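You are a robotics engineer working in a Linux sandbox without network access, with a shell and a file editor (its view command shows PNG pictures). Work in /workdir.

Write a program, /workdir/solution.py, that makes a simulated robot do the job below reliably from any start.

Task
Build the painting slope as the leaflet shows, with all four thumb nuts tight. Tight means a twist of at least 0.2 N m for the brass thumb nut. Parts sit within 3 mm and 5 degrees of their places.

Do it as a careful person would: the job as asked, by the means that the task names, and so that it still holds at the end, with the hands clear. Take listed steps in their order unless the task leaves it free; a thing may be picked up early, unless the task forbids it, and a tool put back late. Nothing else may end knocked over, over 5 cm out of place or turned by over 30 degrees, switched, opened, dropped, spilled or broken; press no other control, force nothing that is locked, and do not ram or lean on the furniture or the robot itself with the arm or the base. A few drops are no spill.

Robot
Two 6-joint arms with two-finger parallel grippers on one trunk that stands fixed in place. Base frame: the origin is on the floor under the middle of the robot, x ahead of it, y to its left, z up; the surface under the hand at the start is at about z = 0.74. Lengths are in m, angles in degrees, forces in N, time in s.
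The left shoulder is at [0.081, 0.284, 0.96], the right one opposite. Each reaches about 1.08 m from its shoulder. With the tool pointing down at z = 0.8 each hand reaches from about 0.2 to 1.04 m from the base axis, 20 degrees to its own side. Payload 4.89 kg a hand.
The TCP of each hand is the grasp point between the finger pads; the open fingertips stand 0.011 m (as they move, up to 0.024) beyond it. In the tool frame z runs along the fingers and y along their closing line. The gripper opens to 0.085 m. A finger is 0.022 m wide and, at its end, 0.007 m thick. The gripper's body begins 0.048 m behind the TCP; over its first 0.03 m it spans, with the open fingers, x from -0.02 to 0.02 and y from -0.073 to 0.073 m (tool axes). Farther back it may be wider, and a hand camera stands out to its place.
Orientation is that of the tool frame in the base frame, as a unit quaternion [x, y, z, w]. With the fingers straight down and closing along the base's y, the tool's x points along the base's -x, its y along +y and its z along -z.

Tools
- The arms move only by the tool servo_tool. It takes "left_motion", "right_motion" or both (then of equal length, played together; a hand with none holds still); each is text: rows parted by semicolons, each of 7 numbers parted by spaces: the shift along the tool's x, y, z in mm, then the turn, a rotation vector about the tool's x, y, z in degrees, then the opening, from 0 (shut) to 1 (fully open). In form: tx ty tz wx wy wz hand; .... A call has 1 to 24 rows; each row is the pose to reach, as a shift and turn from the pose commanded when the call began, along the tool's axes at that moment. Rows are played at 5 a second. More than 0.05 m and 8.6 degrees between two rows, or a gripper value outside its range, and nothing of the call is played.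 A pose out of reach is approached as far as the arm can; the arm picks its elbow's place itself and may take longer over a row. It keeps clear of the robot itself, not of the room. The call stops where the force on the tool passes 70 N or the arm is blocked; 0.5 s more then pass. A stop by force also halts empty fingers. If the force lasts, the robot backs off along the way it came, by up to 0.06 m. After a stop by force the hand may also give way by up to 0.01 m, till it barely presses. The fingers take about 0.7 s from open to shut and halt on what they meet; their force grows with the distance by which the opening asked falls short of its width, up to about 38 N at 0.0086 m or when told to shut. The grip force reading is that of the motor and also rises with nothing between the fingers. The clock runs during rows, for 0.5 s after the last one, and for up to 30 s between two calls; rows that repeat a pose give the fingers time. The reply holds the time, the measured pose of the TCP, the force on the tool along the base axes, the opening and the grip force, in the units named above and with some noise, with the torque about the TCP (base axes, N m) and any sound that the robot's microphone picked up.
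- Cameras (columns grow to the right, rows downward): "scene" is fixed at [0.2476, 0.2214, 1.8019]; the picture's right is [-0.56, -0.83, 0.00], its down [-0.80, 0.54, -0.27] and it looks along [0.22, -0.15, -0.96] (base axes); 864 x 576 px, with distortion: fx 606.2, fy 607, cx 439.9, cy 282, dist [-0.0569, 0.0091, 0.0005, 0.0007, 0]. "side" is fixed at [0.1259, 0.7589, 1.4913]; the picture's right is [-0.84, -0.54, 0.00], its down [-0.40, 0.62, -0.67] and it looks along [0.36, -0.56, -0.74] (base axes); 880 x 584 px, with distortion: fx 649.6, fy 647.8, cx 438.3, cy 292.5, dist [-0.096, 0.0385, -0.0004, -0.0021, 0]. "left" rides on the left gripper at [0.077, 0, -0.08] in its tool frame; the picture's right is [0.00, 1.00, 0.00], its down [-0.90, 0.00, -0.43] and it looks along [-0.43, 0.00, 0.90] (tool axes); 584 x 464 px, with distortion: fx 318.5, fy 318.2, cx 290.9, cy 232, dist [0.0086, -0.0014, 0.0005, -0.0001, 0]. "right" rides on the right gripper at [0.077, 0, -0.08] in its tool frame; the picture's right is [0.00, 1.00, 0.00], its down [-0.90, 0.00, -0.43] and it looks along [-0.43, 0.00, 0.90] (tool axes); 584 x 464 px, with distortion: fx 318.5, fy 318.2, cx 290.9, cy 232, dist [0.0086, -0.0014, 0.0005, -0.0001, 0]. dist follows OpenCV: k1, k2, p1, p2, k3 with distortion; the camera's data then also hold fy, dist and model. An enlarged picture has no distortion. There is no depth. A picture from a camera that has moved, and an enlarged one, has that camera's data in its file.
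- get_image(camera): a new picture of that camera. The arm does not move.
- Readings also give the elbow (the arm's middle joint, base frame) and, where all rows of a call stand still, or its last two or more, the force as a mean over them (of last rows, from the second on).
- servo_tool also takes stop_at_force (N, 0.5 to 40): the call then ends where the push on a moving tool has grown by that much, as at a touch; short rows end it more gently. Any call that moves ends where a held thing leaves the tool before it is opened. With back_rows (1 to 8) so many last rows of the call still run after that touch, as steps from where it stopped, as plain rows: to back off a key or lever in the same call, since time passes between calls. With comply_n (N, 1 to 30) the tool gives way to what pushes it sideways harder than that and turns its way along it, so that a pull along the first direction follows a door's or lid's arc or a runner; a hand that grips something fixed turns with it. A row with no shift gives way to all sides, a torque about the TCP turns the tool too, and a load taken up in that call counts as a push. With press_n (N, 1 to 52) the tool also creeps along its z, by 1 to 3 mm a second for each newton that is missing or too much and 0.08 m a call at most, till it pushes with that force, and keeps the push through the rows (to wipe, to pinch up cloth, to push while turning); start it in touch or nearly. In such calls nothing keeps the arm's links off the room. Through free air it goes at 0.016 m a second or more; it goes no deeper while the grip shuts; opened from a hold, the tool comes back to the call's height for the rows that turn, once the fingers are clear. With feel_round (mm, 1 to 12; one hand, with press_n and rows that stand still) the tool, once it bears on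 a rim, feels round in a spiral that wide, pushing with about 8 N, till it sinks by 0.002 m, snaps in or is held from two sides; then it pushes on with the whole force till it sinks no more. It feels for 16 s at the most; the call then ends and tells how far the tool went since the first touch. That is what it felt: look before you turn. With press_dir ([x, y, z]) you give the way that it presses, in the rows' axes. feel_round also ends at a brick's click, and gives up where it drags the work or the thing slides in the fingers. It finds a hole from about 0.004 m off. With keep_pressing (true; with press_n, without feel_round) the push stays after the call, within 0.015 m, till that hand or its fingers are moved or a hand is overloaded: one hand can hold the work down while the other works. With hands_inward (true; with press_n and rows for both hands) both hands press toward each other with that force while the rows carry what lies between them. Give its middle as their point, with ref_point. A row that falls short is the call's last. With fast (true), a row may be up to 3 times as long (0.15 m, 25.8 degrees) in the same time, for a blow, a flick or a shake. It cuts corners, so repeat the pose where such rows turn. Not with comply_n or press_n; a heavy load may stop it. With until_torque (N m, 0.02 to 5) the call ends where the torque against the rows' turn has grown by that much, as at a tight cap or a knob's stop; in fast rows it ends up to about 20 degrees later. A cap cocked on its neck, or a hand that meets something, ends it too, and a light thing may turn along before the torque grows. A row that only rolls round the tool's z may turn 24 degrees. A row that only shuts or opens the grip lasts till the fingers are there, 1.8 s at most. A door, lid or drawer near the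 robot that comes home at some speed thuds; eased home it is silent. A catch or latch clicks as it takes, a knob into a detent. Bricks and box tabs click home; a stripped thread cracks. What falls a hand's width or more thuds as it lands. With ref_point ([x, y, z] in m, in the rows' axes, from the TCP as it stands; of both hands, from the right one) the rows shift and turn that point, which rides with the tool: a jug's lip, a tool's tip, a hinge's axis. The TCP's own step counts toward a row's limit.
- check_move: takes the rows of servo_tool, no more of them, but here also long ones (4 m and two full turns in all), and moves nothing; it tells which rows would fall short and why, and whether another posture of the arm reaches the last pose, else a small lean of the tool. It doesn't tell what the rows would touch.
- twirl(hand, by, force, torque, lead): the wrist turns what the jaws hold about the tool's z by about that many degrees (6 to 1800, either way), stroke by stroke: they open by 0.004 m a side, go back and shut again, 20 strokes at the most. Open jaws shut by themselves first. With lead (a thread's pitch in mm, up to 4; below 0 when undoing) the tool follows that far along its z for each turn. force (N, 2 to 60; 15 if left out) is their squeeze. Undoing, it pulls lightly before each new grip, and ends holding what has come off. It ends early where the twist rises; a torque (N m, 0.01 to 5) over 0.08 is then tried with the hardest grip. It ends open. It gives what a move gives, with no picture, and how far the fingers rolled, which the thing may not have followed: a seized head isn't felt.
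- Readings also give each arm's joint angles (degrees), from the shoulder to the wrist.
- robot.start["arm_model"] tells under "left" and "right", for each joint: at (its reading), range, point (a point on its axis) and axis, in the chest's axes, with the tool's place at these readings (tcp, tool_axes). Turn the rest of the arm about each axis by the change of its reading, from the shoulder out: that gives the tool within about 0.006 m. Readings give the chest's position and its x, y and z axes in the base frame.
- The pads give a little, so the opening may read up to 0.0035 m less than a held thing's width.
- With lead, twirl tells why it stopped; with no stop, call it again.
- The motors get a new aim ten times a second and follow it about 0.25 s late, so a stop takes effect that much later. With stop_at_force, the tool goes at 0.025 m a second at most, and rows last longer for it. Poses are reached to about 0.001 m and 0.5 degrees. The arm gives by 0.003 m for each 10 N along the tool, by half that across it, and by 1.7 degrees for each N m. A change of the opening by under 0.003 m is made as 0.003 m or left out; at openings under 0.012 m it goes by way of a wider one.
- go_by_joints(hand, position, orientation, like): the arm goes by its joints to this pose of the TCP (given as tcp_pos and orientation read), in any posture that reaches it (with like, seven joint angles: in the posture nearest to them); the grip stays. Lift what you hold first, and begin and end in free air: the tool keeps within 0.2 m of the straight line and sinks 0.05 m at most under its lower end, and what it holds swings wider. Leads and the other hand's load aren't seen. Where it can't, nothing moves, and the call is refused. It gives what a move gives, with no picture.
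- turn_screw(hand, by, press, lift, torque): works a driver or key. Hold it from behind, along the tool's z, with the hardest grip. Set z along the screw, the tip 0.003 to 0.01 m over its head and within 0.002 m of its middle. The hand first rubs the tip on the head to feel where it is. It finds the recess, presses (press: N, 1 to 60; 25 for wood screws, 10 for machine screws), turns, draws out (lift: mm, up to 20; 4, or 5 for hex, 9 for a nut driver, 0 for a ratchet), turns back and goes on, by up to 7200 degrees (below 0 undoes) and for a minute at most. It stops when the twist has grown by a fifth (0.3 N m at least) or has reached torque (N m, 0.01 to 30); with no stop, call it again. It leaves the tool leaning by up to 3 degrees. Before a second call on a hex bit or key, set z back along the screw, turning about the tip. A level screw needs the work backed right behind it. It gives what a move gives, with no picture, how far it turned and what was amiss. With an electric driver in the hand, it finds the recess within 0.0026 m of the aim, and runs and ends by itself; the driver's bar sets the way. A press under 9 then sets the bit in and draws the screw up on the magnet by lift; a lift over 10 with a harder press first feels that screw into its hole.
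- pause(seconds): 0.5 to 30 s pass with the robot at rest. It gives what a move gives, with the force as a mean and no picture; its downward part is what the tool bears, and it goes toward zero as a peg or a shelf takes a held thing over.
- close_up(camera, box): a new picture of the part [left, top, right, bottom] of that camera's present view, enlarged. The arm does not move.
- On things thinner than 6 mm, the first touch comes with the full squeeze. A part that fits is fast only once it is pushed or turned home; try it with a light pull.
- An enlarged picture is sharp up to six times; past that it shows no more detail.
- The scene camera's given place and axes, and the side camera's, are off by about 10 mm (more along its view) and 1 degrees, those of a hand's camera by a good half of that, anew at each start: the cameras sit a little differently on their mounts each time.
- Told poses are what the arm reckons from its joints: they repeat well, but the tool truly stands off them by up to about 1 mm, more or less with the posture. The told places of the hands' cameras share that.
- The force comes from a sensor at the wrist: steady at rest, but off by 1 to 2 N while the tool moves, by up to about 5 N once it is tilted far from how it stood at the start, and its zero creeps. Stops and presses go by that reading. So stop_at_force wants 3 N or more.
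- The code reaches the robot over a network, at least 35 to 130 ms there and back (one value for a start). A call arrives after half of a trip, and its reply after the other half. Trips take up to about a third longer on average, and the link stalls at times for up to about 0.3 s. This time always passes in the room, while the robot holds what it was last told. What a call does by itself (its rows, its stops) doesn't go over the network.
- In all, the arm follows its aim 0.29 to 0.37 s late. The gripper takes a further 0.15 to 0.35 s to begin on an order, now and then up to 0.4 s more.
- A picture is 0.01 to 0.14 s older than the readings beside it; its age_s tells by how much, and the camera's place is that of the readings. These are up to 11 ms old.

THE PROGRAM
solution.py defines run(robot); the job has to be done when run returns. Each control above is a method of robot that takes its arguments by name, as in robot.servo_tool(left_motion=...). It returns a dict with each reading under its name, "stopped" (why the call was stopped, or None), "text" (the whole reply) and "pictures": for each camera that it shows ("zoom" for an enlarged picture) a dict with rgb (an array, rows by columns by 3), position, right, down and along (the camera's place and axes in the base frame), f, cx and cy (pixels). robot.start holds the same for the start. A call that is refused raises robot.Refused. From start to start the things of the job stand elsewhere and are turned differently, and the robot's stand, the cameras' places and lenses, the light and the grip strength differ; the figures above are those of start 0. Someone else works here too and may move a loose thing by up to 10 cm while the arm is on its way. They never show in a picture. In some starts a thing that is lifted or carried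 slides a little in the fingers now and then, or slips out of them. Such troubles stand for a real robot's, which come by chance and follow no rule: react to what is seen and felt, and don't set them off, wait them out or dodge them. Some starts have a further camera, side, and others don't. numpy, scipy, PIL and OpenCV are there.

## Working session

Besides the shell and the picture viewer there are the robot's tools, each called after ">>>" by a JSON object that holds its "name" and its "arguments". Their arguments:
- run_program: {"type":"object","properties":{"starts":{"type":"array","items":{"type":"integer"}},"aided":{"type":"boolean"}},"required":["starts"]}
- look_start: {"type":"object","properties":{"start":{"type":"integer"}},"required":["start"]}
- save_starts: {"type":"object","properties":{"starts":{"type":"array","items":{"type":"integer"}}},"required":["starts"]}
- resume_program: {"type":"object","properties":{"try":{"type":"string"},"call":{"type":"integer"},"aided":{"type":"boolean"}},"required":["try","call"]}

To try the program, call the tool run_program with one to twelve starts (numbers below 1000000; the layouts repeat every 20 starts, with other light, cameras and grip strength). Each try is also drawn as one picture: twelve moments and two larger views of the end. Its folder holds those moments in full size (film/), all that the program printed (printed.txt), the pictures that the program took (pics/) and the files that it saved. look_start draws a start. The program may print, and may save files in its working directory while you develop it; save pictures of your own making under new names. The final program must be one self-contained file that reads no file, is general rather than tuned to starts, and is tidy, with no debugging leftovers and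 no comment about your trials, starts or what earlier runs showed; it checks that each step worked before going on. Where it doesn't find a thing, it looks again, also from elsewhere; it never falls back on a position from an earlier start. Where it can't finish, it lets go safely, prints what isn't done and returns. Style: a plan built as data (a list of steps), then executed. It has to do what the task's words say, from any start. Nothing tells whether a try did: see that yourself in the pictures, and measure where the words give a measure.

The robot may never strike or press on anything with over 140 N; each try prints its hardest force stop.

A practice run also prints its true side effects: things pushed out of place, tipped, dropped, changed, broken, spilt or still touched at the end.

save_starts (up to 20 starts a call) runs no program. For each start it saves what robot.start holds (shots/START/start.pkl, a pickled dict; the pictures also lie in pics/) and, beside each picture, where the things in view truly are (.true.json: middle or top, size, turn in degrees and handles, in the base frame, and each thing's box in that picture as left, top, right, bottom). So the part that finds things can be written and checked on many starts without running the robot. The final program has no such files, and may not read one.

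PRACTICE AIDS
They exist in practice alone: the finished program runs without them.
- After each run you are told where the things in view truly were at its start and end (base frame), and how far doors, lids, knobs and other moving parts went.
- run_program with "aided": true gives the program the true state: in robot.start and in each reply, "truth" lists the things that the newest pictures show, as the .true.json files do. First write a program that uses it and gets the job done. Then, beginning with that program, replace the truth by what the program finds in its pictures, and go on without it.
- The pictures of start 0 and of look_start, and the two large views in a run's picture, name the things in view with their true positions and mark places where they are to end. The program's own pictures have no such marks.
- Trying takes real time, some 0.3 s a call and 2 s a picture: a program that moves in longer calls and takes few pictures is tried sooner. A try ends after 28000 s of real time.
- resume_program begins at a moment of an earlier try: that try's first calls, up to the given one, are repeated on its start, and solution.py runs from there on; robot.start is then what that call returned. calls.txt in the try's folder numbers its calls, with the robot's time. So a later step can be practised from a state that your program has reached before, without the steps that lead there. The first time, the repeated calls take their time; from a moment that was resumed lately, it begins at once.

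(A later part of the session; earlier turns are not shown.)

```bash
cd /workdir; sed -n 300,570p src/f_build.py; cat dev/main.py dev/sumr.py dev/tr.py dev/show.py dev/rec.py
```

```text
        hand.grip(hand.gap + 8)
        hand.load = None
        hand.go(hand.aim @ shift(z=-back), stop_at_force=6)

    def fetch(self, step):
        """Returns a hand that holds the step's part so that it can be set in."""
        for _ in range(8):
            thing, grasp = self.choose(step)
            hand = grasp.hand if grasp else self.hands[int(thing.middle[1] > 0)]
            views = self.inspect(hand, thing)
            if thing.shape is not step.shape and not self.scene.in_the_way(thing, step):
                thing.doubted += 1
                continue
            grasp = self.best_grasp(thing, step)
            if not grasp:
                self.push_free(thing, step)
                continue
            note("grasp", grasp.hand.side, grasp.cost, grasp.hold.final, grasp.opening, to_twist(grasp.hold.tool @ DOWN), yaw_of(thing.pose @ grasp.hold.tool), tilt(thing.pose @ grasp.hold.tool))  # build: drop
            self.pick_up(grasp, thing, views if grasp.hand is hand else self.inspect(grasp.hand, thing))
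            hand = grasp.hand
            if thing.shape is step.shape and not any(self.scene.in_the_way(other, step) for other in self.scene.loose):
                if grasp.hold.final and self.best_seat(hand, step, hand.load.pose):
                    return hand
                if thing.shape in (CHEEK, TIE, LEDGE) and self.hand_over(hand, step):
                    return self.other(hand)
            self.lay_down(hand)
        raise Setback(f"no {step.shape.name} could be taken the right way")

    # ------------------------------------------------------------ changing the hold

    def hand_over(self, giver, step):
        """Passes a long part that was taken from its side to the other hand, which takes its top."""
        taker, given, options = self.other(giver), inv(giver.load.pose), []
        for hold in holds(step.shape):
            room = abs(hold.tool[0, 3] - given[0, 3])
            ending = (hold.final and room > 47 and 55 < angle(hold.tool[:3, 2], given[:3, 2]) < 115
                      and self.best_seat(taker, step, inv(hold.tool)))
            for turn, height in itertools.product(range(0, 360, 20), (840, 880, 920)) if ending else ():
                upright = inv(frame(X, -(hold.tool[:3, 2] + given[:3, 2]) * (0, 1, 1)))
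                part = shift(*self.scene.mat.pose[:2, 3] - (50, 0), height) @ spin(Z, turn) @ upright
                tools = {giver: part @ given, taker: part @ hold.tool}
                if (all(hand.reaches(tool, 10) and hand.reaches(tool @ shift(z=-80), 10) and tool[1, 2] * hand.sign < -0.4
                        for hand, tool in tools.items()) and self.passable(giver, tools[giver])
                        and self.scene.clear([gripper(tools[taker], 40)], 15)):
                    options.append((hold.cost + ending[0] + sum(abs(yaw_of(tool)) for tool in tools.values())
                                    + height + 10 * max(75 - room, 0), tools[giver], hold))
        if not options:
            return False
        _, tool, hold = min(options, key=lambda option: option[0])
        self.travel(giver, tool)
        self.measure_load(giver, giver.look())
        fingers, part = self.movers(giver, giver.pose)
        self.take(Grasp(0, taker, hold, hold.width + 14), part, [], [fingers, part])
        giver.grip(giver.gap + 16)
        giver.load = None
        giver.fly(giver.aim @ shift(z=-80))
        self.park(giver)
        self.measure_load(taker, taker.look())
        return True

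    def lay_down(self, hand):
        """Puts the load on a free place of the mat, as nearly upright as the hold allows."""
        shape, scene = hand.load.shape, self.scene
        held = max((hand.load.pose @ turn for turn in symmetries(shape)), key=lambda held: -held[2, 2])
        if shape is NUT:
            held = held @ spin(Z, heading(inv(held)[:3, 2]) + 90)
        back = -inv(held)[:3, 2]
        roll = np.degrees(np.arctan2(back[1], back[2]))
        options = []
        for swing, turn in itertools.product((50, 35), range(0, 360, 45)):
            lying = spin(Z, turn) @ spin(X, np.sign(roll) * max(abs(roll) - swing, 0))
            low = min(Thing(shape, lying).surface[:, 2].min(), gripper(lying @ inv(held), hand.gap + 8).surface[:, 2].min())
            drop = Thing(shape, lying).surface[:, 2].min() - low
            for x, y in itertools.product(range(-150, 151, 15), range(-360, 361, 15)):
                part = shift(*apply(scene.mat.pose, (x, y, 0))[:2], TABLE + 10.5 - low) @ lying
                tool = part @ inv(held)
                cost = abs(yaw_of(tool)) + norm(part[:2, 3] - (500, 50)) / 2 + 40 * drop + 2 * (50 - swing)
                options.append((cost, part, tool))
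        options.sort(key=lambda option: option[0])
        for margin, (_, part, tool) in itertools.product((25, 12), options):
            movers = Thing(shape, part), gripper(tool, hand.gap + 12)
            if (hand.reaches(tool, 10) and (ground(scene.mat, movers[0].surface, -12) > TABLE).all()
                    and scene.clear(movers[:1], margin) and scene.clear(movers[1:], margin / 2)
                    and not any(scene.cluttered(mover, 10) for mover in movers)):
                self.travel(hand, shift(z=25) @ tool)
                if hand.go(tool, stop_at_force=4):
                    hand.fly(shift(z=1.5) @ hand.aim)
                self.release(hand)
                scene.loose.append(Thing(shape, shift(z=TABLE + 9 - movers[0].surface[:, 2].min()) @ part))
                note("laid", scene.loose[-1].middle, roll, tilt(tool))  # build: drop
                return
        raise Setback(f"there is no free place for the {shape.name}")

    # ------------------------------------------------------------ setting in

    def line_up(self, hand, seat, height, spread):
        """Measures load and work in one picture; returns the twist from above the seat to the load."""
        view, work = hand.look(), self.scene.work
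        self.measure_load(hand, view)
        carried = Thing(hand.load.shape, hand.pose @ hand.load.pose)
        found = fit(work.shape, work.pose, [view], spread, [carried, *self.scene.things(work)])
        note("work", found.score, found.marks, to_twist(inv(work.pose) @ found.pose))  # build: drop
        if found.score < 0.45:
            raise Setback("the base is no longer where it was seen")
        work.pose = found.pose
        off = to_twist(inv(work.pose @ seat @ shift(z=height)) @ carried.pose)
        note("off", off)  # build: drop
        return off

    def set_in(self, hand, step):
        """Lines the load up over its seat and lowers it till it bears; lifts it again if it is not in."""
        def tool(height):
            return self.scene.work.pose @ seat @ shift(z=height) @ inv(hand.load.pose)

        seat = step.seat @ self.best_seat(hand, step, hand.load.pose)[1]
        hover = step.entry + 4
        self.travel(hand, tool(hover + 20))
        self.line_up(hand, seat, hover + 20, (3, 3, 1.5, 0.3, 0.3, 0.7))
        for attempt in range(3):
            for again in range(3):
                hand.feel(*[tool(hover + 4) @ spin(X + Y + Z, 1)] * bool(again), tool(hover))
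                off = self.line_up(hand, seat, hover, (1, 1, 0.5, 0.1, 0.1, 0.3))
                if norm(off[:2]) < 0.7 and (step.shape is NUT or abs(off[5]) < 0.25) and norm(off[3:5]) < 2:
                    break
            if step.shape is NUT:
                stopped = hand.go(tool(5), step=5, stop_at_force=4)
            else:
                stopped = hand.go(tool(step.let_go or -1), step=5, stop_at_force=8)
            left = self.scene.misfit(step, hand.pose @ hand.load.pose)[2]
            note("down", bool(stopped), self.scene.misfit(step, hand.pose @ hand.load.pose), hand.force)  # build: drop
            if hand.gap < 4:
                raise Setback(f"the {step.shape.name} has slipped out")
            if left < self.engaged(step):
                return
            hand.fly(hand.aim @ shift(z=left - hover))
        raise Setback(f"the {step.shape.name} does not go in")

    @staticmethod
    def engaged(step):
        """Below this height over its seat a part is guided by its counterpart."""
        return {TIE: 9, NUT: 9.5}.get(step.shape, step.entry - 2.2)

    def tighten(self, hand, step):
        """Turns the nut down its stud till the twist has risen; returns whether it did."""
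        for _ in range(6):
            if not hand.load:
                held = inv(next(final_holds(NUT)).tool)
                ending = self.best_seat(hand, step, held)
                if not ending:
                    raise Setback(f"the {hand.side} hand does not reach the nut")
                tool = self.scene.seat(step) @ ending[1] @ shift(z=1.5) @ inv(held)
                hand.opening = 38 / FULL_GAP
                if apart(hand.aim, tool)[0] > 20:
                    self.travel(hand, tool @ shift(z=-30))
                    hand.feel(tool)
                else:
                    hand.fly(tool)
            reply = hand.read(self.robot.twirl(hand=hand.side, by=1800, force=20, torque=NUT_TORQUE, lead=1))
            hand.lose_aim()
            hand.load = None
            note("twirl", reply["stopped"], to_twist(inv(self.scene.seat(step)) @ hand.pose @ DOWN), hand.gap)  # build: drop
            if reply["stopped"]:
                break
        self.release(hand)
        reason = reply["stopped"] or ""
        return "rose to the torque" in reason or any(float(twist) >= TIGHT_ENOUGH
                                                     for twist in re.findall(r"about ([\d.]+) N m", reason))

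    def measure_seated(self, hand, step):
        """The part at the step's seat as it truly stands, or None if it is not there."""
        scene, work = self.scene, self.scene.work
        expected = Thing(step.shape, scene.seat(step))
        views = self.look_closely(hand, expected)
        scene.loose = [thing for thing in scene.loose if not scene.at_seat(step, thing)]
        work.pose = fit(work.shape, work.pose, views, (2, 2, 1, 0.3, 0.3, 0.7), [expected, *scene.things(work)]).pose
        found = scene.fit_seated(step, views)
        note("seated", found.score, found.marks, scene.misfit(step, found.pose))  # build: drop
        return Thing(step.shape, found.pose) if found.score > 0.55 else None

    def press_home(self, hand, step, part):
        """Pushes a part that hangs on its pegs, studs or slots down with the shut fingertips."""
        lean = self.scene.misfit(step, part.pose)[4]
        place = NOTCH_X if step.shape is CHEEK else -50 * np.sign(lean) * (abs(lean) > 0.5)
        top = cheek_height(place) + 8 if step.shape is CHEEK else step.shape.corners[:, 2].max()
        tools = [self.scene.seat(step) @ shift(place, 0, top + fingertip(0) - 1) @ spin(Z, flip) @ DOWN for flip in (0, 180)]
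        tool = min(tools, key=lambda tool: abs(yaw_of(tool)))
        hand.opening = 0.0
        self.travel(hand, tool @ shift(z=-step.entry - 15))
        hand.go(tool, step=5, stop_at_force=12)
        hand.fly(hand.aim @ shift(z=-30))

    def finish(self, hand, step):
        """Makes the part at the step's seat fast and checks it there; returns whether it is right."""
        if step.shape is NUT:
            if not self.tighten(hand, step):
                return False
        elif hand.load:
            self.release(hand)
        part = self.measure_seated(hand, step)
        if part and step.shape is not NUT and self.scene.at_seat(step, part) and not self.scene.is_home(step, part):
            self.press_home(hand, step, part)
            part = self.measure_seated(hand, step)
        if part and self.scene.is_home(step, part):
            self.scene.set_done([*self.scene.done, step])
            return True
        self.scene.loose += [part] if part else []
        return False

    def do(self, step):
        if any(self.scene.at_seat(step, thing) for thing in self.scene.loose):
            held = inv(next(final_holds(step.shape)).tool)
            hand = min(self.hands, key=lambda hand: (self.best_seat(hand, step, held) or [np.inf])[0])
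            self.use(hand)
            if self.finish(hand, step):
                return
            if step.shape is NUT:
                raise Setback("the nut on the stud does not get tight")
        hand = self.fetch(step)
        self.set_in(hand, step)
        if not self.finish(hand, step):
            raise Setback("the part is not right in its place")

    # ------------------------------------------------------------ setbacks

    def free_hands(self):
        """Lays down what a hand still holds and lifts both hands clear."""
        for hand in self.hands:
            hand.rest()
            if hand.gap < 4 or self.other(hand).load:
                hand.load = None
        for hand in sorted(self.hands, key=lambda hand: bool(hand.load)):
            if hand.load:
                hand.go(shift(z=30) @ hand.aim, stop_at_force=6)
                self.use(hand)
                self.lay_down(hand)
            elif hand.pose[2, 3] < 950:
                self.release(hand, 60)


MOST_SETBACKS = 7                # in a row


def build(builder):
    """Does the steps in their order; after a setback it looks over the table and goes on from there."""
    setbacks, lost = 0, not builder.calibrated
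    while steps := builder.scene.to_do():
        checkpoint(builder, steps[0], lost)  # build: drop
        try:
            if lost:
                builder.free_hands()
                builder.survey()
                lost = False
                continue
            builder.do(steps[0])
            print(f"{steps[0].name}: in place")
            setbacks = 0
        except (Setback, builder.robot.Refused) as setback:
            print(f"{steps[0].name}: {setback}")
            setbacks, lost = setbacks + 1, True
            if setbacks > MOST_SETBACKS:
                break
    return steps


def run(robot):
    builder = Builder(robot)
    undone = build(builder)
    for hand in builder.hands:
        builder.park(hand)
    print("Not done: " + ", ".join(step.name for step in undone) if undone else "The painting slope is built.")
def checkpoint(*a): pass  # build: drop
# dev driver: checkpoints between steps, resume, deliberate drops
import sys,os,pickle,json,traceback,io,time,shutil,re
os.environ['OMP_NUM_THREADS']=os.environ['OPENBLAS_NUM_THREADS']='1'
sys.path[:0]=['/workdir/dev','/workdir/src']
import f_build as B
import numpy as np
from rec import Rec
import cv2; cv2.setNumThreads(1)
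SH={k:getattr(B,k) for k in('BASE','CHEEK','TIE','SLAT','RAIL','LEDGE','NUT','MAT','LEAFLET')}
SH.update({s.name+'#':s for s in B.PLAN}); ID={id(v):k for k,v in SH.items()}
class Pk(pickle.Pickler):
    def persistent_id(s,o):
        if isinstance(o,Rec): return 'robot'
        return ID.get(id(o))
def loadck(f,robot=None):
    class U(pickle.Unpickler):
        def persistent_load(s,p): return robot if p=='robot' else SH[p]
    return U(open(f,'rb')).load()
class Stop(BaseException): pass
def dropper(prob,seed):
    """opens the fingers somewhere on the way to the seat, once a step, with the chance prob(step index)"""
    rng=np.random.default_rng(seed); seen=set(); set_in=B.Builder.set_in; travel=B.Builder.travel; armed=[0]
    def s_in(b,hand,step):
        k=B.PLAN.index(step); armed[0]=k not in seen and rng.random()<prob(k); seen.add(k); return set_in(b,hand,step)
    def trav(b,hand,target,more=()):
        if armed[0] and hand.load:
            armed[0]=0; poses=[hand.aim]
            for t in (*b.route(hand,target,more),target): poses+=B.between(poses[-1],t,10,4)
            n=rng.integers(2,len(poses)+1); hand.play(poses[1:n],stop_at_force=6)
            print('DROP',hand.load.shape.name,'%d/%d'%(n,len(poses)),(hand.pose@hand.load.pose)[:3,3],'call',b.robot.n)
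            hand.grip(hand.gap+10); hand.play([hand.aim]*2); hand.grip(0); raise B.Setback('dropped')
        return travel(b,hand,target,more)
    B.Builder.set_in=s_in; B.Builder.travel=trav
def main(robot,resume=None,last=99,hook=None,drops=None,seed=0,setbacks=None,quick=False):
    real=sys.stdout; sys.stdout=open('out.txt','w',buffering=1)
    robot=Rec(robot); t0=time.time(); start=int(re.findall(r'start(\d+)',os.getcwd())[-1])
    if drops: dropper(drops,[seed,start])
    if setbacks: B.MOST_SETBACKS=setbacks
    if resume:
        b,lost,n0=loadck('/workdir/runs/'+resume,robot); robot.n=n0
    else: b=B.Builder(robot)
    def checkpoint(b,step,lost):
        k=B.PLAN.index(step)
        Pk(open('ck%d.pkl'%robot.n,'wb')).dump((b,lost,robot.n))
        print('==',k,step.name,'call',robot.n,'lost' if lost else '','real %.0f cpu %.0f'%(time.time()-t0,time.process_time())); robot.name=step.name
        if k>last: raise Stop
        if hook: hook(b,step,lost)
    B.checkpoint=checkpoint
    try:
        undone=B.build(b); print('UNDONE',[s.name for s in undone][:1])
        for h in b.hands: b.park(h)
    except Stop: pass
    except Exception: traceback.print_exc(file=sys.stdout)
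    sys.stdout.flush(); sys.stdout=real
# summary of runs: sumr.py 013
import sys,glob,re
for d in sorted(glob.glob('/workdir/runs/%s*'%sys.argv[1]),key=lambda d:int(d.split('start')[-1])):
    try: L=open(d+'/out.txt').read().split('\n')
    except OSError: continue
    out=[]; call=0
    for l in L:
        if l.startswith('=='): call=re.findall(r'call (\d+)',l)[0]; last=l
        elif re.match(r'(cheek \d|tie bar|slat \d|thin rail|thick ledge|thumb nut \d): ',l):
            n,m=l.split(': ',1)
            if m=='in place': out.append('+')
            else: out.append('[%s@%s %s]'%(n.replace('thumb ',''),call,re.sub(r'stopped in row.*?: |; the commanded.*|the ','',m)))
        elif l.startswith(('UNDONE','Traceback')) or 'Error' in l: out.append(l)
        elif l.startswith('laid'): out.append('L')
    print(d.split('/')[-1],''.join(out),'|',last[3:])
# usage: tr.py run from to [name filter]: truth changes
import sys,pickle
run='/workdir/runs/'+sys.argv[1]; a,b=int(sys.argv[2]),int(sys.argv[3]); flt=sys.argv[4] if len(sys.argv)>4 else ''
log=pickle.load(open(run+'/log.pkl','rb')); seen=set()
for q in log:
    if a<=q['n']<=b and q['truth']:
        for t in q['truth']:
            if flt in t['name']:
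                k=(t['name'],tuple(t.get('centre',())),t.get('yaw'))
                if k not in seen: seen.add(k); print(q['n'],q['file'],{x:y for x,y in t.items() if 'box' not in x})
# show.py run scale cols n1 n2 ... : pictures by call number
import sys,subprocess; sys.path[:0]=['/workdir/dev']
from rec import load
run='/workdir/runs/'+sys.argv[1]; L=load(run)
fs=[run+'/'+min(L,key=lambda q:abs(q['n']-int(n)))['file'] for n in sys.argv[4:]]
subprocess.run(['python','/workdir/dev/mont.py','/workdir/pics/o.png',sys.argv[3],sys.argv[2],*fs])
# recording wrapper: keeps every picture with the gap, logs calls
import pickle, time, numpy as np
class Rec:
    def __init__(s,robot):
        s.robot=robot; s.start=robot.start; s.Refused=robot.Refused; s.last=robot.start; s.n=0; s.log=[]; s.name=''; s.truth=robot.start.get('truth'); s.f=open('calls.log','w'); s.t0=time.time()
    def __getattr__(s,k):
        fn=getattr(s.robot,k)
        def call(**kw):
            t=time.time(); r=fn(**kw); s.n+=1
            if 'left_tcp_pos' in r: s.last=r
            if r.get('truth'): s.truth=r['truth']
            for c,p in r['pictures'].items():
                cam=kw.get('camera'); q={a:b for a,b in p.items() if a!='rgb'}
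                q.update(n=s.n,cam=cam,name=s.name,file='pics/%03d_%s.png'%(s.n,c),gap=s.last.get(str(cam)+'_finger_gap',0)*1000,truth=r.get('truth'))
                s.log.append(q); s.save()
            o={a:b for a,b in kw.items() if 'motion' not in a}
            side=[a[:-7] for a in kw if 'motion' in a] or ([kw['hand']] if 'hand' in kw else [])
            msg='%d %.0fs(%.1f) %s %s %s'%(s.n,time.time()-s.t0,time.time()-t,k,side,o)
            for h in side:
                if h+'_tcp_pos' in r: msg+=' p%s F%s T%s g%.1f'%(np.round(np.array(r[h+'_tcp_pos'])*1000,1).tolist(),r[h+'_ft_force'],r[h+'_torque'],r[h+'_finger_gap']*1000)
            if r.get('stopped'): msg+=' STOP '+str(r['stopped'])
            extra=[l for l in r['text'].split('\n') if not l.startswith(('left_','right_','chest','time_s','stopped')) and 'joints allow' not in l and k not in('get_image','close_up')]
            s.f.write(msg+' '+' | '.join(extra)+'\n'); s.f.flush()
            return r
        return call
    def save(s): pickle.dump(s.log,open('log.pkl','wb'))
def load(run):
    from PIL import Image
    log=pickle.load(open(run+'/log.pkl','rb'))
    import glob,os
    fs=sorted((f for f in glob.glob(run+'/pics/*.png') if not os.path.basename(f).startswith('000_')),key=lambda f:int(os.path.basename(f).split('_')[0]))
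    for q,f in zip(log,fs): q['file']='pics/'+os.path.basename(f)
    class P(dict):
        def __missing__(d,k):
            if k=='rgb': return np.array(Image.open(run+'/'+d['file']).convert('RGB'))
            raise KeyError(k)
    return [P(q) for q in log]
```

```bash
cd /workdir; python dev/sumr.py 013; sed -n 1,200p runs/013_start15/out.txt | cut -c1-200 | sed -n 20,80p; sed -n 80,100p runs/013_start15/calls.log | cut -c1-330
```

```text
013_start0 [cheek 1@54 cheek does not go in]L[cheek 1@125 cheek does not go in]L++[tie bar@250 dropped]+[slat 1@346 dropped]+++++[thin rail@529 right arm was stopped: out of reach][thin rail@575 dropped]L[slat 1@629 left camera cannot get near slat][slat 1@683 left camera cannot get near slat]+++ | 10 thumb nut 1 call 774  real 1474 cpu 238
013_start1 [cheek 1@54 dropped]++[tie bar@174 dropped]++[slat 2@292 dropped]+++L+[thin rail@458 thin rail is no longer where it was seen][thin rail@504 dropped]++ | 10 thumb nut 1 call 619  real 1216 cpu 177
013_start2 +++[slat 1@142 dropped]L+[slat 2@241 dropped]L[tie bar@297 fingers have no room round tie bar]++[slat 3@389 dropped]++[slat 5@494 dropped]L[slat 5@548 slat is not where it was seen]+++ | 10 thumb nut 1 call 692  real 1319 cpu 189
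013_start7 +++[slat 1@124 dropped]+[slat 2@204 dropped]++[slat 4@309 slat is no longer where it was seen][slat 4@353 dropped]+[slat 5@433 dropped][slat 5@487 slat is not where it was seen]L[slat 5@528 slat is not where it was seen]+++ | 10 thumb nut 1 call 668  real 1186 cpu 180
013_start15 +[cheek 2@82 right arm was stopped: force on tool changed by as much as was asked][cheek 2@96 right arm was stopped: force on tool changed by as much as was asked][cheek 2@100 right arm was stopped: force on tool changed by as much as was asked][cheek 2@104 right arm was stopped: force on tool changed by as much as was asked][cheek 2@108 right arm was stopped: force on tool changed by as much as was asked]UNDONE ['cheek 2'] | 1 cheek 2 call 108 lost real 234 cpu 40
013_start16 [cheek 1@52 dropped]++[tie bar@154 dropped]++[slat 2@290 dropped][slat 2@341 slat did not come up]+[slat 3@418 dropped]+++++ | 10 thumb nut 1 call 596  real 1116 cpu 138
inspected left cheek 0.8 [ 606.04 -117.38  792.77] [-1.05  0.03 -0.37] 0.29
grasp left 428.02 True 26 [20.    0.   33.49  0.    0.    0.  ] 0.4 0.29
again 0.84 0.86 [-0.08 -0.03 -0.09  0.09  0.08  0.02]
gap 14.1 14 [0.34 0.18 0.68]
held 0.75 0.77 [-0.22  0.06  0.2  -0.34  0.18 -0.11] 14.1
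held 0.71 0.74 [-0.    0.01 -0.02  0.02 -0.01  0.04] 14.1
work 1.0 1.0 [-1.4  -0.34 -0.46 -0.06  0.01  0.09]
off [ 1.91  0.38  0.69 -0.11 -0.06  0.13]
held 0.77 0.75 [ 0.05  0.07 -0.06  0.11 -0.06  0.02] 14.1
work 0.97 1.0 [ 0.09 -0.03  0.02 -0.01 -0.    0.01]
off [ 0.67 -0.06 -0.3  -0.01 -0.09  0.13]
down True [ 0.31 -0.01  9.68 -0.   -0.14 -0.01] [-0.9  0.3 -0.7]
held 0.76 0.75 [-0.01  0.02  0.    0.06  0.    0.02] 14.1
work 0.99 1.0 [-0.14  0.09 -0.04 -0.    0.    0.02]
off [ 0.63 -0.02  0.24  0.05 -0.09  0.14]
down False [-0.22  0.11 -0.08  0.17 -0.14 -0.01] [0.71 1.54 2.53]
seated 0.8 0.7 [-0.15 -0.14  0.11  0.32 -0.45  0.05]
cheek 1: in place
== 1 cheek 2 call 82  real 175 cpu 31
inspected right cheek 0.8 [ 607.44 -172.52  793.03] [ 0.1  -0.12  0.18] 0.14
grasp right 396.37 True 26 [20.    0.   33.49  0.    0.    0.  ] 0.29 0.14
again 0.85 0.88 [-0.05 -0.02  0.09  0.01  0.04  0.03]
gap 14.1 14 [-0.54  0.45  0.9 ]
held 0.51 0.48 [ 1.37  0.77 -3.93 -0.66 -7.68  0.25] 14.1
cheek 2: the right arm was stopped: stopped in row 9 (right hand): the force on the tool changed by as much as was asked; the commanded pose now lies on the row's line, as far along as the tool got
== 1 cheek 2 call 96 lost real 201 cpu 32
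cheek 2: the right arm was stopped: stopped in row 9 (right hand): the force on the tool changed by as much as was asked; the commanded pose now lies on the row's line, as far along as the tool got
== 1 cheek 2 call 100 lost real 216 cpu 36
cheek 2: the right arm was stopped: stopped in row 5 (right hand): the force on the tool changed by as much as was asked; the commanded pose now lies on the row's line, as far along as the tool got
== 1 cheek 2 call 104 lost real 224 cpu 38
cheek 2: the right arm was stopped: stopped in row 5 (right hand): the force on the tool changed by as much as was asked; the commanded pose now lies on the row's line, as far along as the tool got
== 1 cheek 2 call 108 lost real 234 cpu 40
cheek 2: the right arm was stopped: stopped in row 5 (right hand): the force on the tool changed by as much as was asked; the commanded pose now lies on the row's line, as far along as the tool got
UNDONE ['cheek 2']
80 173s(0.7) get_image [] {'camera': 'left'} 
81 174s(1.0) servo_tool ['left'] {} p[586.9, 216.7, 952.8] F[0.1, -0.7, -0.3] T[0.1, 0.03, 0.01] g85.2 
82 175s(1.3) get_image [] {'camera': 'left'} 
83 178s(2.1) servo_tool ['left'] {} p[348.8, 700.0, 1053.3] F[0.2, -0.7, 0.3] T[0.13, 0.03, 0.01] g85.2 
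84 179s(1.6) servo_tool ['right'] {} p[577.7, -242.9, 941.0] F[-0.7, 1.0, 0.7] T[-0.16, -0.11, -0.01] g85.2 
85 180s(0.7) get_image [] {'camera': 'right'} 
86 181s(1.4) servo_tool ['right'] {} p[577.1, -103.2, 940.9] F[0.0, -0.1, 1.0] T[0.01, 0.0, 0.01] g85.2 
87 182s(0.7) get_image [] {'camera': 'right'} 
88 184s(1.6) servo_tool ['right'] {} p[628.0, -173.1, 887.8] F[-0.1, 0.7, 0.2] T[-0.1, 0.0, 0.0] g26.1 
89 186s(1.4) servo_tool ['right'] {'stop_at_force': np.float64(4.0)} p[628.2, -173.2, 828.0] F[0.1, 0.8, 1.2] T[-0.11, -0.01, -0.01] g26.1 
90 187s(0.8) get_image [] {'camera': 'right'} 
91 188s(0.8) servo_tool ['right'] {'stop_at_force': np.float64(4.0061557713940825)} p[628.1, -173.1, 815.8] F[0.4, 0.2, 1.0] T[-0.03, 0.05, 0.0] g26.1 
92 189s(1.5) servo_tool ['right'] {'stop_at_force': 5} p[628.0, -173.8, 793.3] F[-0.6, 0.5, 0.7] T[-0.08, -0.08, 0.0] g26.1 
93 191s(1.5) servo_tool ['right'] {} p[628.0, -173.8, 793.5] F[-0.6, 0.4, 1.0] T[-0.06, -0.1, 0.0] g14.1 
94 193s(2.2) servo_tool ['right'] {'stop_at_force': 4.5} p[627.6, -173.8, 818.6] F[0.6, 0.0, 0.6] T[0.03, 0.12, 0.02] g14.1 
95 194s(0.9) get_image [] {'camera': 'right'} 
96 201s(6.6) servo_tool ['right'] {'stop_at_force': np.float64(4.614441393633941)} p[645.2, -33.7, 839.6] F[0.0, 1.0, 1.1] T[-0.11, -0.03, 0.02] g14.1 STOP stopped in row 9 (right hand): the force on the tool changed by as much as was asked; the commanded pose now lies on the row's line, as far along as the tool got 
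97 203s(1.8) pause [] {'seconds': 0.5} 
98 204s(1.1) pause [] {'seconds': 0.5} 
99 206s(1.7) servo_tool ['right'] {'stop_at_force': 6} p[644.7, -34.0, 869.5] F[0.2, -0.3, -0.7] T[0.03, 0.02, -0.01] g14.1 
100 216s(6.8) servo_tool ['right'] {'stop_at_force': np.float64(4.00542366268675)} p[532.2, -149.6, 824.0] F[-0.3, 0.2, 0.6] T[-0.03, -0.09, 0.01] g14.1 STOP stopped in row 9 (right hand): the force on the tool changed by as much as was asked; the commanded pose now lies on the row's line, as far along as the tool got 
```

```bash
cd /workdir; cat runs/013_start15/printed.txt | head -30; ls runs/013_start15 | head -30; python dev/tr.py 013_start15 60 130 cheek | cut -c1-250
```

```text
calls.log
calls.txt
ck0.pkl
ck100.pkl
ck104.pkl
ck108.pkl
ck54.pkl
ck82.pkl
ck96.pkl
film
film.png
log.pkl
out.txt
pics
printed.txt
solution.py
62 pics/062_left.png {'name': 'sloping cheek', 'centre': [0.607, -0.118, 0.793], 'size': [0.014, 0.192, 0.088], 'yaw': -90.0, 'tilt': 0, 'foot_top_z': [0.749, 0.837]}
62 pics/062_left.png {'name': 'sloping cheek', 'centre': [0.607, -0.173, 0.793], 'size': [0.014, 0.192, 0.088], 'yaw': -90.0, 'tilt': 0, 'foot_top_z': [0.749, 0.837]}
67 pics/067_left.png {'name': 'sloping cheek', 'centre': [0.607, -0.118, 0.818], 'size': [0.014, 0.192, 0.088], 'yaw': -90.0, 'tilt': 0, 'foot_top_z': [0.774, 0.862]}
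69 pics/069_left.png {'name': 'sloping cheek', 'centre': [0.622, 0.147, 0.836], 'size': [0.014, 0.192, 0.088], 'yaw': -89.0, 'tilt': 0, 'foot_top_z': [0.792, 0.88]}
71 pics/071_left.png {'name': 'sloping cheek', 'centre': [0.621, 0.147, 0.815], 'size': [0.014, 0.192, 0.088], 'yaw': -89.0, 'tilt': 0, 'foot_top_z': [0.771, 0.859]}
75 pics/075_left.png {'name': 'sloping cheek', 'centre': [0.621, 0.147, 0.816], 'size': [0.014, 0.192, 0.088], 'yaw': -89.0, 'tilt': 0, 'foot_top_z': [0.772, 0.86]}
80 pics/080_left.png {'name': 'sloping cheek', 'centre': [0.62, 0.147, 0.8], 'size': [0.014, 0.192, 0.088], 'yaw': -90.0, 'tilt': 0, 'foot_top_z': [0.756, 0.844]}
95 pics/095_right.png {'name': 'sloping cheek', 'centre': [0.607, -0.174, 0.793], 'size': [0.014, 0.192, 0.088], 'yaw': -90.0, 'tilt': 0, 'foot_top_z': [0.749, 0.837]}
```

```bash
cd /workdir; sed -n 1,75p runs/013_start0/out.txt | cut -c1-160 | grep -v "loose\|stays\|cand"; sed -n 64,92p runs/013_start0/calls.log | cut -c1-220
```

```text
== 0 cheek 1 call 0 lost real 0 cpu 0
calibrated 12 0.95 [ 2.43 -4.86 13.29 -0.44 -0.08 -0.22] [565.13 104.82 767.    -0.05   0.01  -0.01]
calibrated 12 0.92 [-4.46  0.22 -1.82 -0.3  -0.32  0.88] [565.43 105.74 766.01   0.    -0.02   0.03]
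== 0 cheek 1 call 54  real 127 cpu 28
inspected left cheek 0.79 [549.66 -70.13 793.4 ] [-0.77 -0.78  1.55] 0.03
grasp left 383.68 True 26 [20.    0.   33.49  0.    0.    0.  ] -0.02 0.03
again 0.84 0.86 [ 0.06  0.   -0.08 -0.04  0.03 -0.  ]
gap 14.1 14 [ 0.18 -0.19  0.89]
held 0.78 0.88 [-0.01 -0.3  -0.12  0.1   0.13  0.07] 14.1
held 0.76 0.82 [-0.21 -0.1  -0.41 -0.15  0.5  -0.01] 14.1
work 1.0 1.0 [ 0.33 -0.71  0.06  0.02 -0.01 -0.04]
off [-1.07  0.55 -0.27 -0.16  0.31  0.05]
held 0.75 0.8 [ 0.    0.14 -0.23  0.19  0.08  0.02] 14.1
work 1.0 1.0 [ 0.28 -0.09  0.09 -0.   -0.01 -0.  ]
off [-0.8   0.24 -0.    0.02  0.42  0.06]
held 0.78 0.8 [-0.01  0.05 -0.01  0.08  0.03  0.02] 14.1
work 1.0 1.0 [ 0.14  0.08  0.05  0.   -0.    0.  ]
off [-0.43  0.05 -0.2  -0.04 -0.12  0.19]
down True [ 0.21  0.1  10.99  0.01  0.14  0.12] [ 0.1 -0.7  0.5]
held 0.77 0.81 [-0.14 -0.03  0.28 -0.02  0.63 -0.03] 14.1
work 1.0 1.0 [-0.04  0.14 -0.    0.    0.    0.  ]
off [-0.11 -0.04  0.18 -0.01  0.8   0.14]
down True [-1.32 -0.51 10.61 -0.01  0.31 -0.25] [-0.7 -0.2  0.9]
held 0.75 0.8 [-0.07  0.05  0.06  0.1   0.24  0.  ] 14.1
work 1.0 1.0 [ 0.07 -0.24  0.01 -0.   -0.   -0.01]
off [ 0.71 -0.05  0.23  0.24 -0.11 -0.23]
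held 0.76 0.82 [ 0.01  0.03  0.02  0.04 -0.02  0.01] 14.1
work 1.0 1.0 [ 0.21  0.31  0.09  0.   -0.01 -0.01]
off [ 0.18  0.18 -0.52 -0.16  0.14  0.15]
down True [ 0.84  0.16 10.9   0.14  0.2   0.12] [ 0.9 -0.3  1.5]
cheek 1: the cheek does not go in
== 0 cheek 1 call 85 lost real 184 cpu 30
laid [361.18   6.19 792.97] 0.36 1.56
== 0 cheek 1 call 125  real 265 cpu 52
inspected left cheek 0.78 [ 549.91 -125.29  792.87] [-0.47 -0.94  0.88] 0.08
grasp left 395.62 True 26 [20.    0.   33.49  0.    0.    0.  ] 0.0 0.08
again 0.82 0.83 [ 0.04  0.    0.03 -0.12  0.   -0.02]
gap 14.1 14 [ 0.44 -0.01  0.68]
held 0.76 0.87 [ 0.06 -0.28 -0.16  0.03  0.39 -0.1 ] 14.1
held 0.74 0.82 [-0.2   0.02 -0.26  0.08  0.45  0.07] 14.1
work 1.0 1.0 [ 0.58 -0.88  0.13 -0.01 -0.01 -0.03]
off [-0.18  0.58 -0.91 -0.09  0.39  0.08]
held 0.75 0.84 [ 0.01  0.   -0.18  0.01  0.04  0.  ] 14.1
work 1.0 1.0 [ 0.08  0.36  0.05  0.   -0.   -0.01]
off [ 0.48  0.24 -0.78  0.07 -0.21  0.09]
64 150s(0.8) servo_tool ['left'] {'stop_at_force': 5} p[569.8, -70.1, 793.2] F[0.1, 0.0, 0.8] T[-0.01, 0.01, 0.0] g26.0 
65 152s(1.8) servo_tool ['left'] {} p[569.8, -70.1, 793.2] F[0.2, -0.3, 0.9] T[0.06, 0.02, -0.01] g14.1 
66 153s(1.7) servo_tool ['left'] {'stop_at_force': 4.5} p[569.9, -70.3, 817.6] F[-0.3, 0.1, -0.7] T[0.0, -0.06, -0.01] g14.1 
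67 154s(1.1) get_image [] {'camera': 'left'} 
68 165s(10.5) servo_tool ['left'] {'stop_at_force': np.float64(4.014949086452862)} p[585.1, 196.0, 834.4] F[0.0, 0.6, -0.6] T[-0.09, 0.01, 0.01] g14.1 
69 166s(1.2) get_image [] {'camera': 'left'} 
70 168s(1.6) servo_tool ['left'] {'stop_at_force': np.float64(4.037781154399223)} p[585.3, 195.2, 814.9] F[0.4, 0.7, -0.3] T[-0.09, 0.07, 0.01] g14.1 
71 169s(0.7) get_image [] {'camera': 'left'} 
72 170s(1.3) servo_tool ['left'] {'stop_at_force': np.float64(4.110988801027195)} p[585.4, 195.1, 814.9] F[-0.2, 0.1, -0.7] T[-0.02, -0.02, 0.01] g14.1 
73 171s(0.7) get_image [] {'camera': 'left'} 
74 172s(1.5) servo_tool ['left'] {'stop_at_force': 8} p[586.2, 195.1, 811.0] F[0.1, -0.7, 0.5] T[0.11, -0.08, 0.01] g14.1 STOP stopped in row 4 (left hand): the force on the tool changed by as much as was asked; the comm
75 173s(1.1) servo_tool ['left'] {} p[586.2, 195.2, 814.9] F[0.2, -0.7, -0.8] T[0.09, 0.04, 0.0] g14.1 
76 174s(1.0) servo_tool ['left'] {'stop_at_force': np.float64(4.011577103490353)} p[586.2, 195.2, 814.8] F[-0.2, -0.8, -0.7] T[0.13, -0.03, 0.01] g14.1 
77 175s(0.7) get_image [] {'camera': 'left'} 
78 176s(1.4) servo_tool ['left'] {'stop_at_force': 8} p[584.7, 194.6, 810.4] F[-0.7, -0.2, 0.9] T[0.1, 0.12, 0.0] g14.1 STOP stopped in row 4 (left hand): the force on the tool changed by as much as was asked; the comman
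79 178s(1.5) servo_tool ['left'] {} p[585.0, 194.5, 814.8] F[0.1, 0.0, -1.3] T[0.01, 0.0, -0.01] g14.1 
80 179s(0.8) servo_tool ['left'] {'stop_at_force': np.float64(4.0249303889420265)} p[586.3, 194.8, 815.6] F[0.7, 0.5, -0.8] T[-0.06, 0.1, -0.02] g14.1 
81 179s(0.7) get_image [] {'camera': 'left'} 
82 181s(1.1) servo_tool ['left'] {'stop_at_force': np.float64(4.132781919717832)} p[585.9, 195.5, 814.7] F[-0.3, 0.5, -0.3] T[-0.06, -0.04, 0.0] g14.1 
83 181s(0.7) get_image [] {'camera': 'left'} 
84 183s(1.3) servo_tool ['left'] {'stop_at_force': 8} p[586.6, 195.3, 811.1] F[0.9, -0.3, 1.5] T[0.04, 0.0, 0.0] g14.1 STOP stopped in row 4 (left hand): the force on the tool changed by as much as was asked; the command
85 184s(1.0) servo_tool ['left'] {} p[585.3, 195.7, 815.5] F[0.1, 0.0, -0.9] T[0.0, 0.01, -0.01] g14.1 
86 184s(0.7) pause [] {'seconds': 0.5} 
87 185s(0.7) pause [] {'seconds': 0.5} 
88 187s(2.0) servo_tool ['left'] {'stop_at_force': 6} p[585.0, 195.9, 845.3] F[0.0, 0.3, -1.5] T[-0.04, -0.01, -0.02] g14.1 
89 204s(12.2) servo_tool ['left'] {'stop_at_force': np.float64(4.162035249928706)} p[360.0, 24.9, 819.5] F[0.0, 0.8, -1.0] T[-0.1, 0.0, 0.0] g14.1 
90 206s(2.1) servo_tool ['left'] {'stop_at_force': 4} p[360.1, 24.6, 794.6] F[0.1, 0.8, 0.4] T[-0.11, 0.02, 0.01] g14.1 
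91 207s(1.1) servo_tool ['left'] {} p[360.1, 24.6, 794.6] F[0.2, 0.9, 0.9] T[-0.12, 0.03, 0.02] g22.5 
92 208s(1.1) servo_tool ['left'] {'stop_at_force': 6} p[359.7, 24.4, 824.9] F[-0.2, -0.5, 0.1] T[0.08, -0.02, 0.0] g22.5 
```

```bash
cd /workdir; python - <<'E'
import glob,re,collections,numpy as np
S=collections.defaultdict(list); D=collections.defaultdict(list)
for f in glob.glob('runs/01[0-3]*/out.txt'):
    cur=''
    for l in open(f):
        if l.startswith('inspected'): cur=re.match(r'inspected \w+ ([a-z ]+)',l).group(1).strip()
        if l.startswith('held'): S[cur].append(float(l.split()[1]))
        if l.startswith('down'):
            v=[float(x) for x in re.findall(r'\[(.*?)\]',l)[0].split()]
            D[cur].append((l.split()[1],v[2]))
for k,v in S.items(): print(k,len(v),np.percentile(v,[0,2,5,25,50,100]))
for k,v in D.items(): print(k,len(v),sorted(round(z,1) for s,z in v)[::-1])
E
```

```text
cheek 86 [0.51  0.573 0.71  0.76  0.81  0.89 ]
tie bar 40 [0.83   0.8378 0.859  0.91   0.94   0.99  ]
slat 200 [0.79   0.8298 0.85   0.89   0.91   0.98  ]
thin rail 25 [0.84   0.8496 0.862  0.88   0.91   0.97  ]
thick ledge 21 [0.8   0.824 0.86  0.87  0.92  0.98 ]
nut 6 [0.79   0.79   0.79   0.7925 0.8    0.87  ]
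cheek 27 [11.2, 11.2, 11.0, 11.0, 10.9, 10.6, 10.2, 9.7, 0.5, 0.4, 0.4, 0.2, 0.2, 0.2, 0.1, 0.0, -0.0, -0.0, -0.0, -0.1, -0.1, -0.1, -0.2, -0.2, -0.2, -0.3, -0.6]
tie bar 9 [2.8, 0.3, -0.1, -0.2, -0.4, -0.4, -0.5, -0.5, -0.6]
slat 50 [11.2, 10.9, 10.7, 10.7, 10.6, 10.5, 10.4, 10.0, 9.8, 9.7, 9.7, 9.7, 9.6, 9.2, 8.9, 4.8, 4.8, 4.6, 4.6, 4.5, 4.4, 4.4, 4.4, 4.3, 4.2, 4.2, 4.2, 4.2, 4.2, 4.2, 4.1, 4.1, 4.1, 4.0, 4.0, 4.0, 3.9, 3.9, 3.8, 3.8, 3.6, -0.3, -0.4, -0.4, -0.4, -0.5, -0.5, -0.7, -0.8, -0.8]
thin rail 6 [0.7, 0.4, -0.3, -0.7, -0.9, -0.9]
thick ledge 6 [0.5, 0.4, 0.1, -0.1, -0.2, -0.3]
nut 1 [7.4]
```

```bash
cd /workdir; grep -H "^down\|^inspected\|: in place" runs/01[0-3]*/out.txt | awk -F: '{print}' | python -c "
import sys,re
cur=''
for l in sys.stdin:
    if 'inspected' in l: cur=l.split('inspected')[1][:16]
    if ':down' in l:
        v=[float(x) for x in re.findall(r'\[(.*?)\]',l)[0].split()]
        if v[2]>6: print(cur,l.strip()[:150])
"
```

```text
 right nut 0.85  runs/012_start2/out.txt:down stopped in row 4 (right hand): the force on the tool changed by as much as was asked; the commanded pose now lies on the 
 left slat 0.94  runs/012_start4/out.txt:down stopped in row 3 (left hand): the force on the tool changed by as much as was asked; the commanded pose now lies on the r
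 left slat 0.94  runs/012_start4/out.txt:down stopped in row 3 (left hand): the force on the tool changed by as much as was asked; the commanded pose now lies on the r
 left slat 0.94  runs/012_start4/out.txt:down stopped in row 3 (left hand): the force on the tool changed by as much as was asked; the commanded pose now lies on the r
 left slat 0.96  runs/012_start4/out.txt:down stopped in row 3 (left hand): the force on the tool changed by as much as was asked; the commanded pose now lies on the r
 left slat 0.96  runs/012_start4/out.txt:down stopped in row 3 (left hand): the force on the tool changed by as much as was asked; the commanded pose now lies on the r
 left slat 0.96  runs/012_start4/out.txt:down stopped in row 3 (left hand): the force on the tool changed by as much as was asked; the commanded pose now lies on the r
 left slat 0.96  runs/012_start4/out.txt:down stopped in row 3 (left hand): the force on the tool changed by as much as was asked; the commanded pose now lies on the r
 left slat 0.96  runs/012_start4/out.txt:down stopped in row 4 (left hand): the force on the tool changed by as much as was asked; the commanded pose now lies on the r
 left slat 0.96  runs/012_start4/out.txt:down stopped in row 3 (left hand): the force on the tool changed by as much as was asked; the commanded pose now lies on the r
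 right slat 0.95 runs/012_start4/out.txt:down stopped in row 4 (right hand): the force on the tool changed by as much as was asked; the commanded pose now lies on the 
 right slat 0.95 runs/012_start4/out.txt:down stopped in row 4 (right hand): the force on the tool changed by as much as was asked; the commanded pose now lies on the 
 right slat 0.95 runs/012_start4/out.txt:down stopped in row 3 (right hand): the force on the tool changed by as much as was asked; the commanded pose now lies on the 
 right slat 0.95 runs/012_start4/out.txt:down stopped in row 3 (right hand): the force on the tool changed by as much as was asked; the commanded pose now lies on the 
 right slat 0.95 runs/012_start4/out.txt:down stopped in row 3 (right hand): the force on the tool changed by as much as was asked; the commanded pose now lies on the 
 right slat 0.95 runs/012_start4/out.txt:down stopped in row 3 (right hand): the force on the tool changed by as much as was asked; the commanded pose now lies on the 
 left cheek 0.79 runs/013_start0/out.txt:down True [ 0.21  0.1  10.99  0.01  0.14  0.12] [ 0.1 -0.7  0.5]
 left cheek 0.79 runs/013_start0/out.txt:down True [-1.32 -0.51 10.61 -0.01  0.31 -0.25] [-0.7 -0.2  0.9]
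 left cheek 0.79 runs/013_start0/out.txt:down True [ 0.84  0.16 10.9   0.14  0.2   0.12] [ 0.9 -0.3  1.5]
 left cheek 0.78 runs/013_start0/out.txt:down True [ 0.83  0.13 11.2   0.05  0.04  0.09] [0.4 0.1 1.5]
 left cheek 0.78 runs/013_start0/out.txt:down True [ 0.18 -0.07 11.04  0.09  0.15 -0.32] [0.  0.2 1.4]
 left cheek 0.78 runs/013_start0/out.txt:down True [-0.18 -0.18 11.2  -0.11  0.45  0.02] [-0.3  0.2  2. ]
 left cheek 0.8  runs/013_start15/out.txt:down True [ 0.31 -0.01  9.68 -0.   -0.14 -0.01] [-0.9  0.3 -0.7]
 right cheek 0.8 runs/013_start2/out.txt:down True [ 0.15  0.25 10.15 -0.23 -0.    0.04] [ 0.6  0.  -0.6]
```

```bash
cd /workdir; cp solution.py /tmp/stub.py; cat > solution.py <<'E'
import sys
sys.path[:0]=['/workdir/dev','/workdir/src']
import numpy as np
def run(robot):
    o=0.0
    r=robot.servo_tool(left_motion="0 0 0 0 0 0 0; 0 0 0 0 0 0 0",press_n=10,feel_round=3)
    print(r['text'])
    r=robot.get_image(camera='left')
    print([t for t in r['truth'] if 'cheek' in t['name'] or 'base' in t['name']])
E
sed -n 72,76p runs/013_start0/calls.txt | cut -c1-200
```

```text
72 162.1 s servo_tool
73 162.1 s get_image
74 163.5 s servo_tool
75 164.8 s servo_tool
76 166.1 s servo_tool
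```

>>> {"name": "resume_program", "arguments": {"try": "013_start0", "call": 74, "aided": true}}

```text
start 0: the program ran to its end; ended at 168 s after 2 calls; force stops 0; side effects: sl cheek0 is still touched; picture: runs/014_start0/film.png
truly, at the start (base frame, m): slope base middle [0.565, 0.105, 0.758], turned -90.0 degrees; sloping cheek middle [0.55, -0.07, 0.793], turned -90.0 degrees; sloping cheek middle [0.55, -0.125, 0.793], turned -90.0 degrees; notched tie bar middle [0.55, -0.175, 0.761], turned 0.0 degrees; beech slat middle [0.54, 0.268, 0.753], turned 0.0 degrees; beech slat middle [0.54, 0.317, 0.753], turned 0.0 degrees; beech slat middle [0.54, 0.366, 0.753], turned 0.0 degrees; beech slat middle [0.54, 0.415, 0.753], turned 0.0 degrees; beech slat middle [0.461, 0.486, 0.753], turned 171.0 degrees; thick ledge middle [0.415, 0.105, 0.761], turned -90.0 degrees; thin rail middle [0.322, 0.246, 0.751], turned -92.0 degrees; brass thumb nut middle [0.4, -0.23, 0.756], turned 90.0 degrees; brass thumb nut middle [0.348, -0.138, 0.756], turned -74.0 degrees; brass thumb nut middle [0.53, -0.23, 0.756], turned 90.0 degrees; brass thumb nut middle [0.661, -0.214, 0.756], turned -143.0 degrees; blue painting shirt middle [0.545, 0.65, 0.77], its own corners (two of the hem, then the upper outer ends) [[0.622, 0.629, 0.742], [0.556, 0.679, 0.744], [0.557, 0.736, 0.741], [0.6, 0.561, 0.741]], the middle of its top edge [0.446, 0.675, 0.749], 18% lying open
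truly, at the end (base frame, m): slope base middle [0.565, 0.105, 0.758], turned -90.0 degrees; sloping cheek middle [0.564, 0.195, 0.8], turned -90.0 degrees; sloping cheek middle [0.55, -0.125, 0.793], turned -90.0 degrees; notched tie bar middle [0.55, -0.175, 0.761], turned 0.0 degrees; beech slat middle [0.54, 0.268, 0.753], turned 0.0 degrees; beech slat middle [0.54, 0.317, 0.753], turned 0.0 degrees; beech slat middle [0.54, 0.366, 0.753], turned 0.0 degrees; beech slat middle [0.54, 0.415, 0.753], turned 0.0 degrees; beech slat middle [0.461, 0.486, 0.753], turned 171.0 degrees; thick ledge middle [0.415, 0.105, 0.761], turned -90.0 degrees; thin rail middle [0.322, 0.246, 0.751], turned -92.0 degrees; brass thumb nut middle [0.4, -0.23, 0.756], turned 90.0 degrees; brass thumb nut middle [0.348, -0.138, 0.756], turned -74.0 degrees; brass thumb nut middle [0.53, -0.23, 0.756], turned 90.0 degrees; brass thumb nut middle [0.661, -0.214, 0.756], turned -143.0 degrees; grey drawing board middle [0.51, 0.11, 0.748], turned -90.0 degrees
time_s: 168.1
left_tcp_pos: [0.5838, 0.1951, 0.8004]
left_orientation: [0.0, 1.0, -0.001, 0.002]
left_ft_force: [0.5, 0.1, 2.2]
left_mean force: [-0.87, 0.16, 6.38]
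left_torque: [0.06, 0.17, -0.01]
left_finger_gap: 0.0141
left_finger_force: 37.8
left_joint angles: [9.6, 27.3, 0.0, 111.6, 139.2, 89.9, 9.6]
left_elbow: [0.251, 0.3801, 1.3378]
right_tcp_pos: [0.3502, -0.7005, 1.0495]
right_orientation: [-0.002, 1.0, 0.001, -0.002]
right_ft_force: [-0.7, 0.0, -0.9]
right_mean force: [-0.67, 0.07, -0.7]
right_torque: [0.01, -0.11, 0.0]
right_finger_gap: 0.0853
right_finger_force: 0.2
right_joint angles: [-63.3, -13.9, 0.0, 115.8, 101.8, 90.1, -63.5]
right_elbow: [0.0211, -0.3259, 1.3729]
left joints allow a turn about the tool's z of: [180.0, -160.0]
the left tool went since the first touch: [-0.0024, -0.0001, -0.0106]
chest position: [-0.0, 0.0001, 0.9601]
chest axes: [[1.0, 0.0, 0.0], [0.0, 1.0, 0.0], [0.0, 0.0, 1.0]]
stopped in row 2 (left hand): it sank and bears again, or is held from two sides; the commanded pose is now the measured one
[{'name': 'slope base', 'centre': [0.565, 0.105, 0.758], 'size': [0.24, 0.21, 0.018], 'yaw': -90.0, 'tilt': 0, 'foot_top_z': [0.749, 0.767]}, {'name': 'sloping cheek', 'centre': [0.564, 0.195, 0.8], 'size': [0.014, 0.192, 0.088], 'yaw': -90.0, 'tilt': 0, 'foot_top_z': [0.756, 0.844]}, {'name': 'sloping cheek', 'centre': [0.55, -0.125, 0.793], 'size': [0.014, 0.192, 0.088], 'yaw': -90.0, 'tilt': 0, 'foot_top_z': [0.749, 0.837]}]
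```

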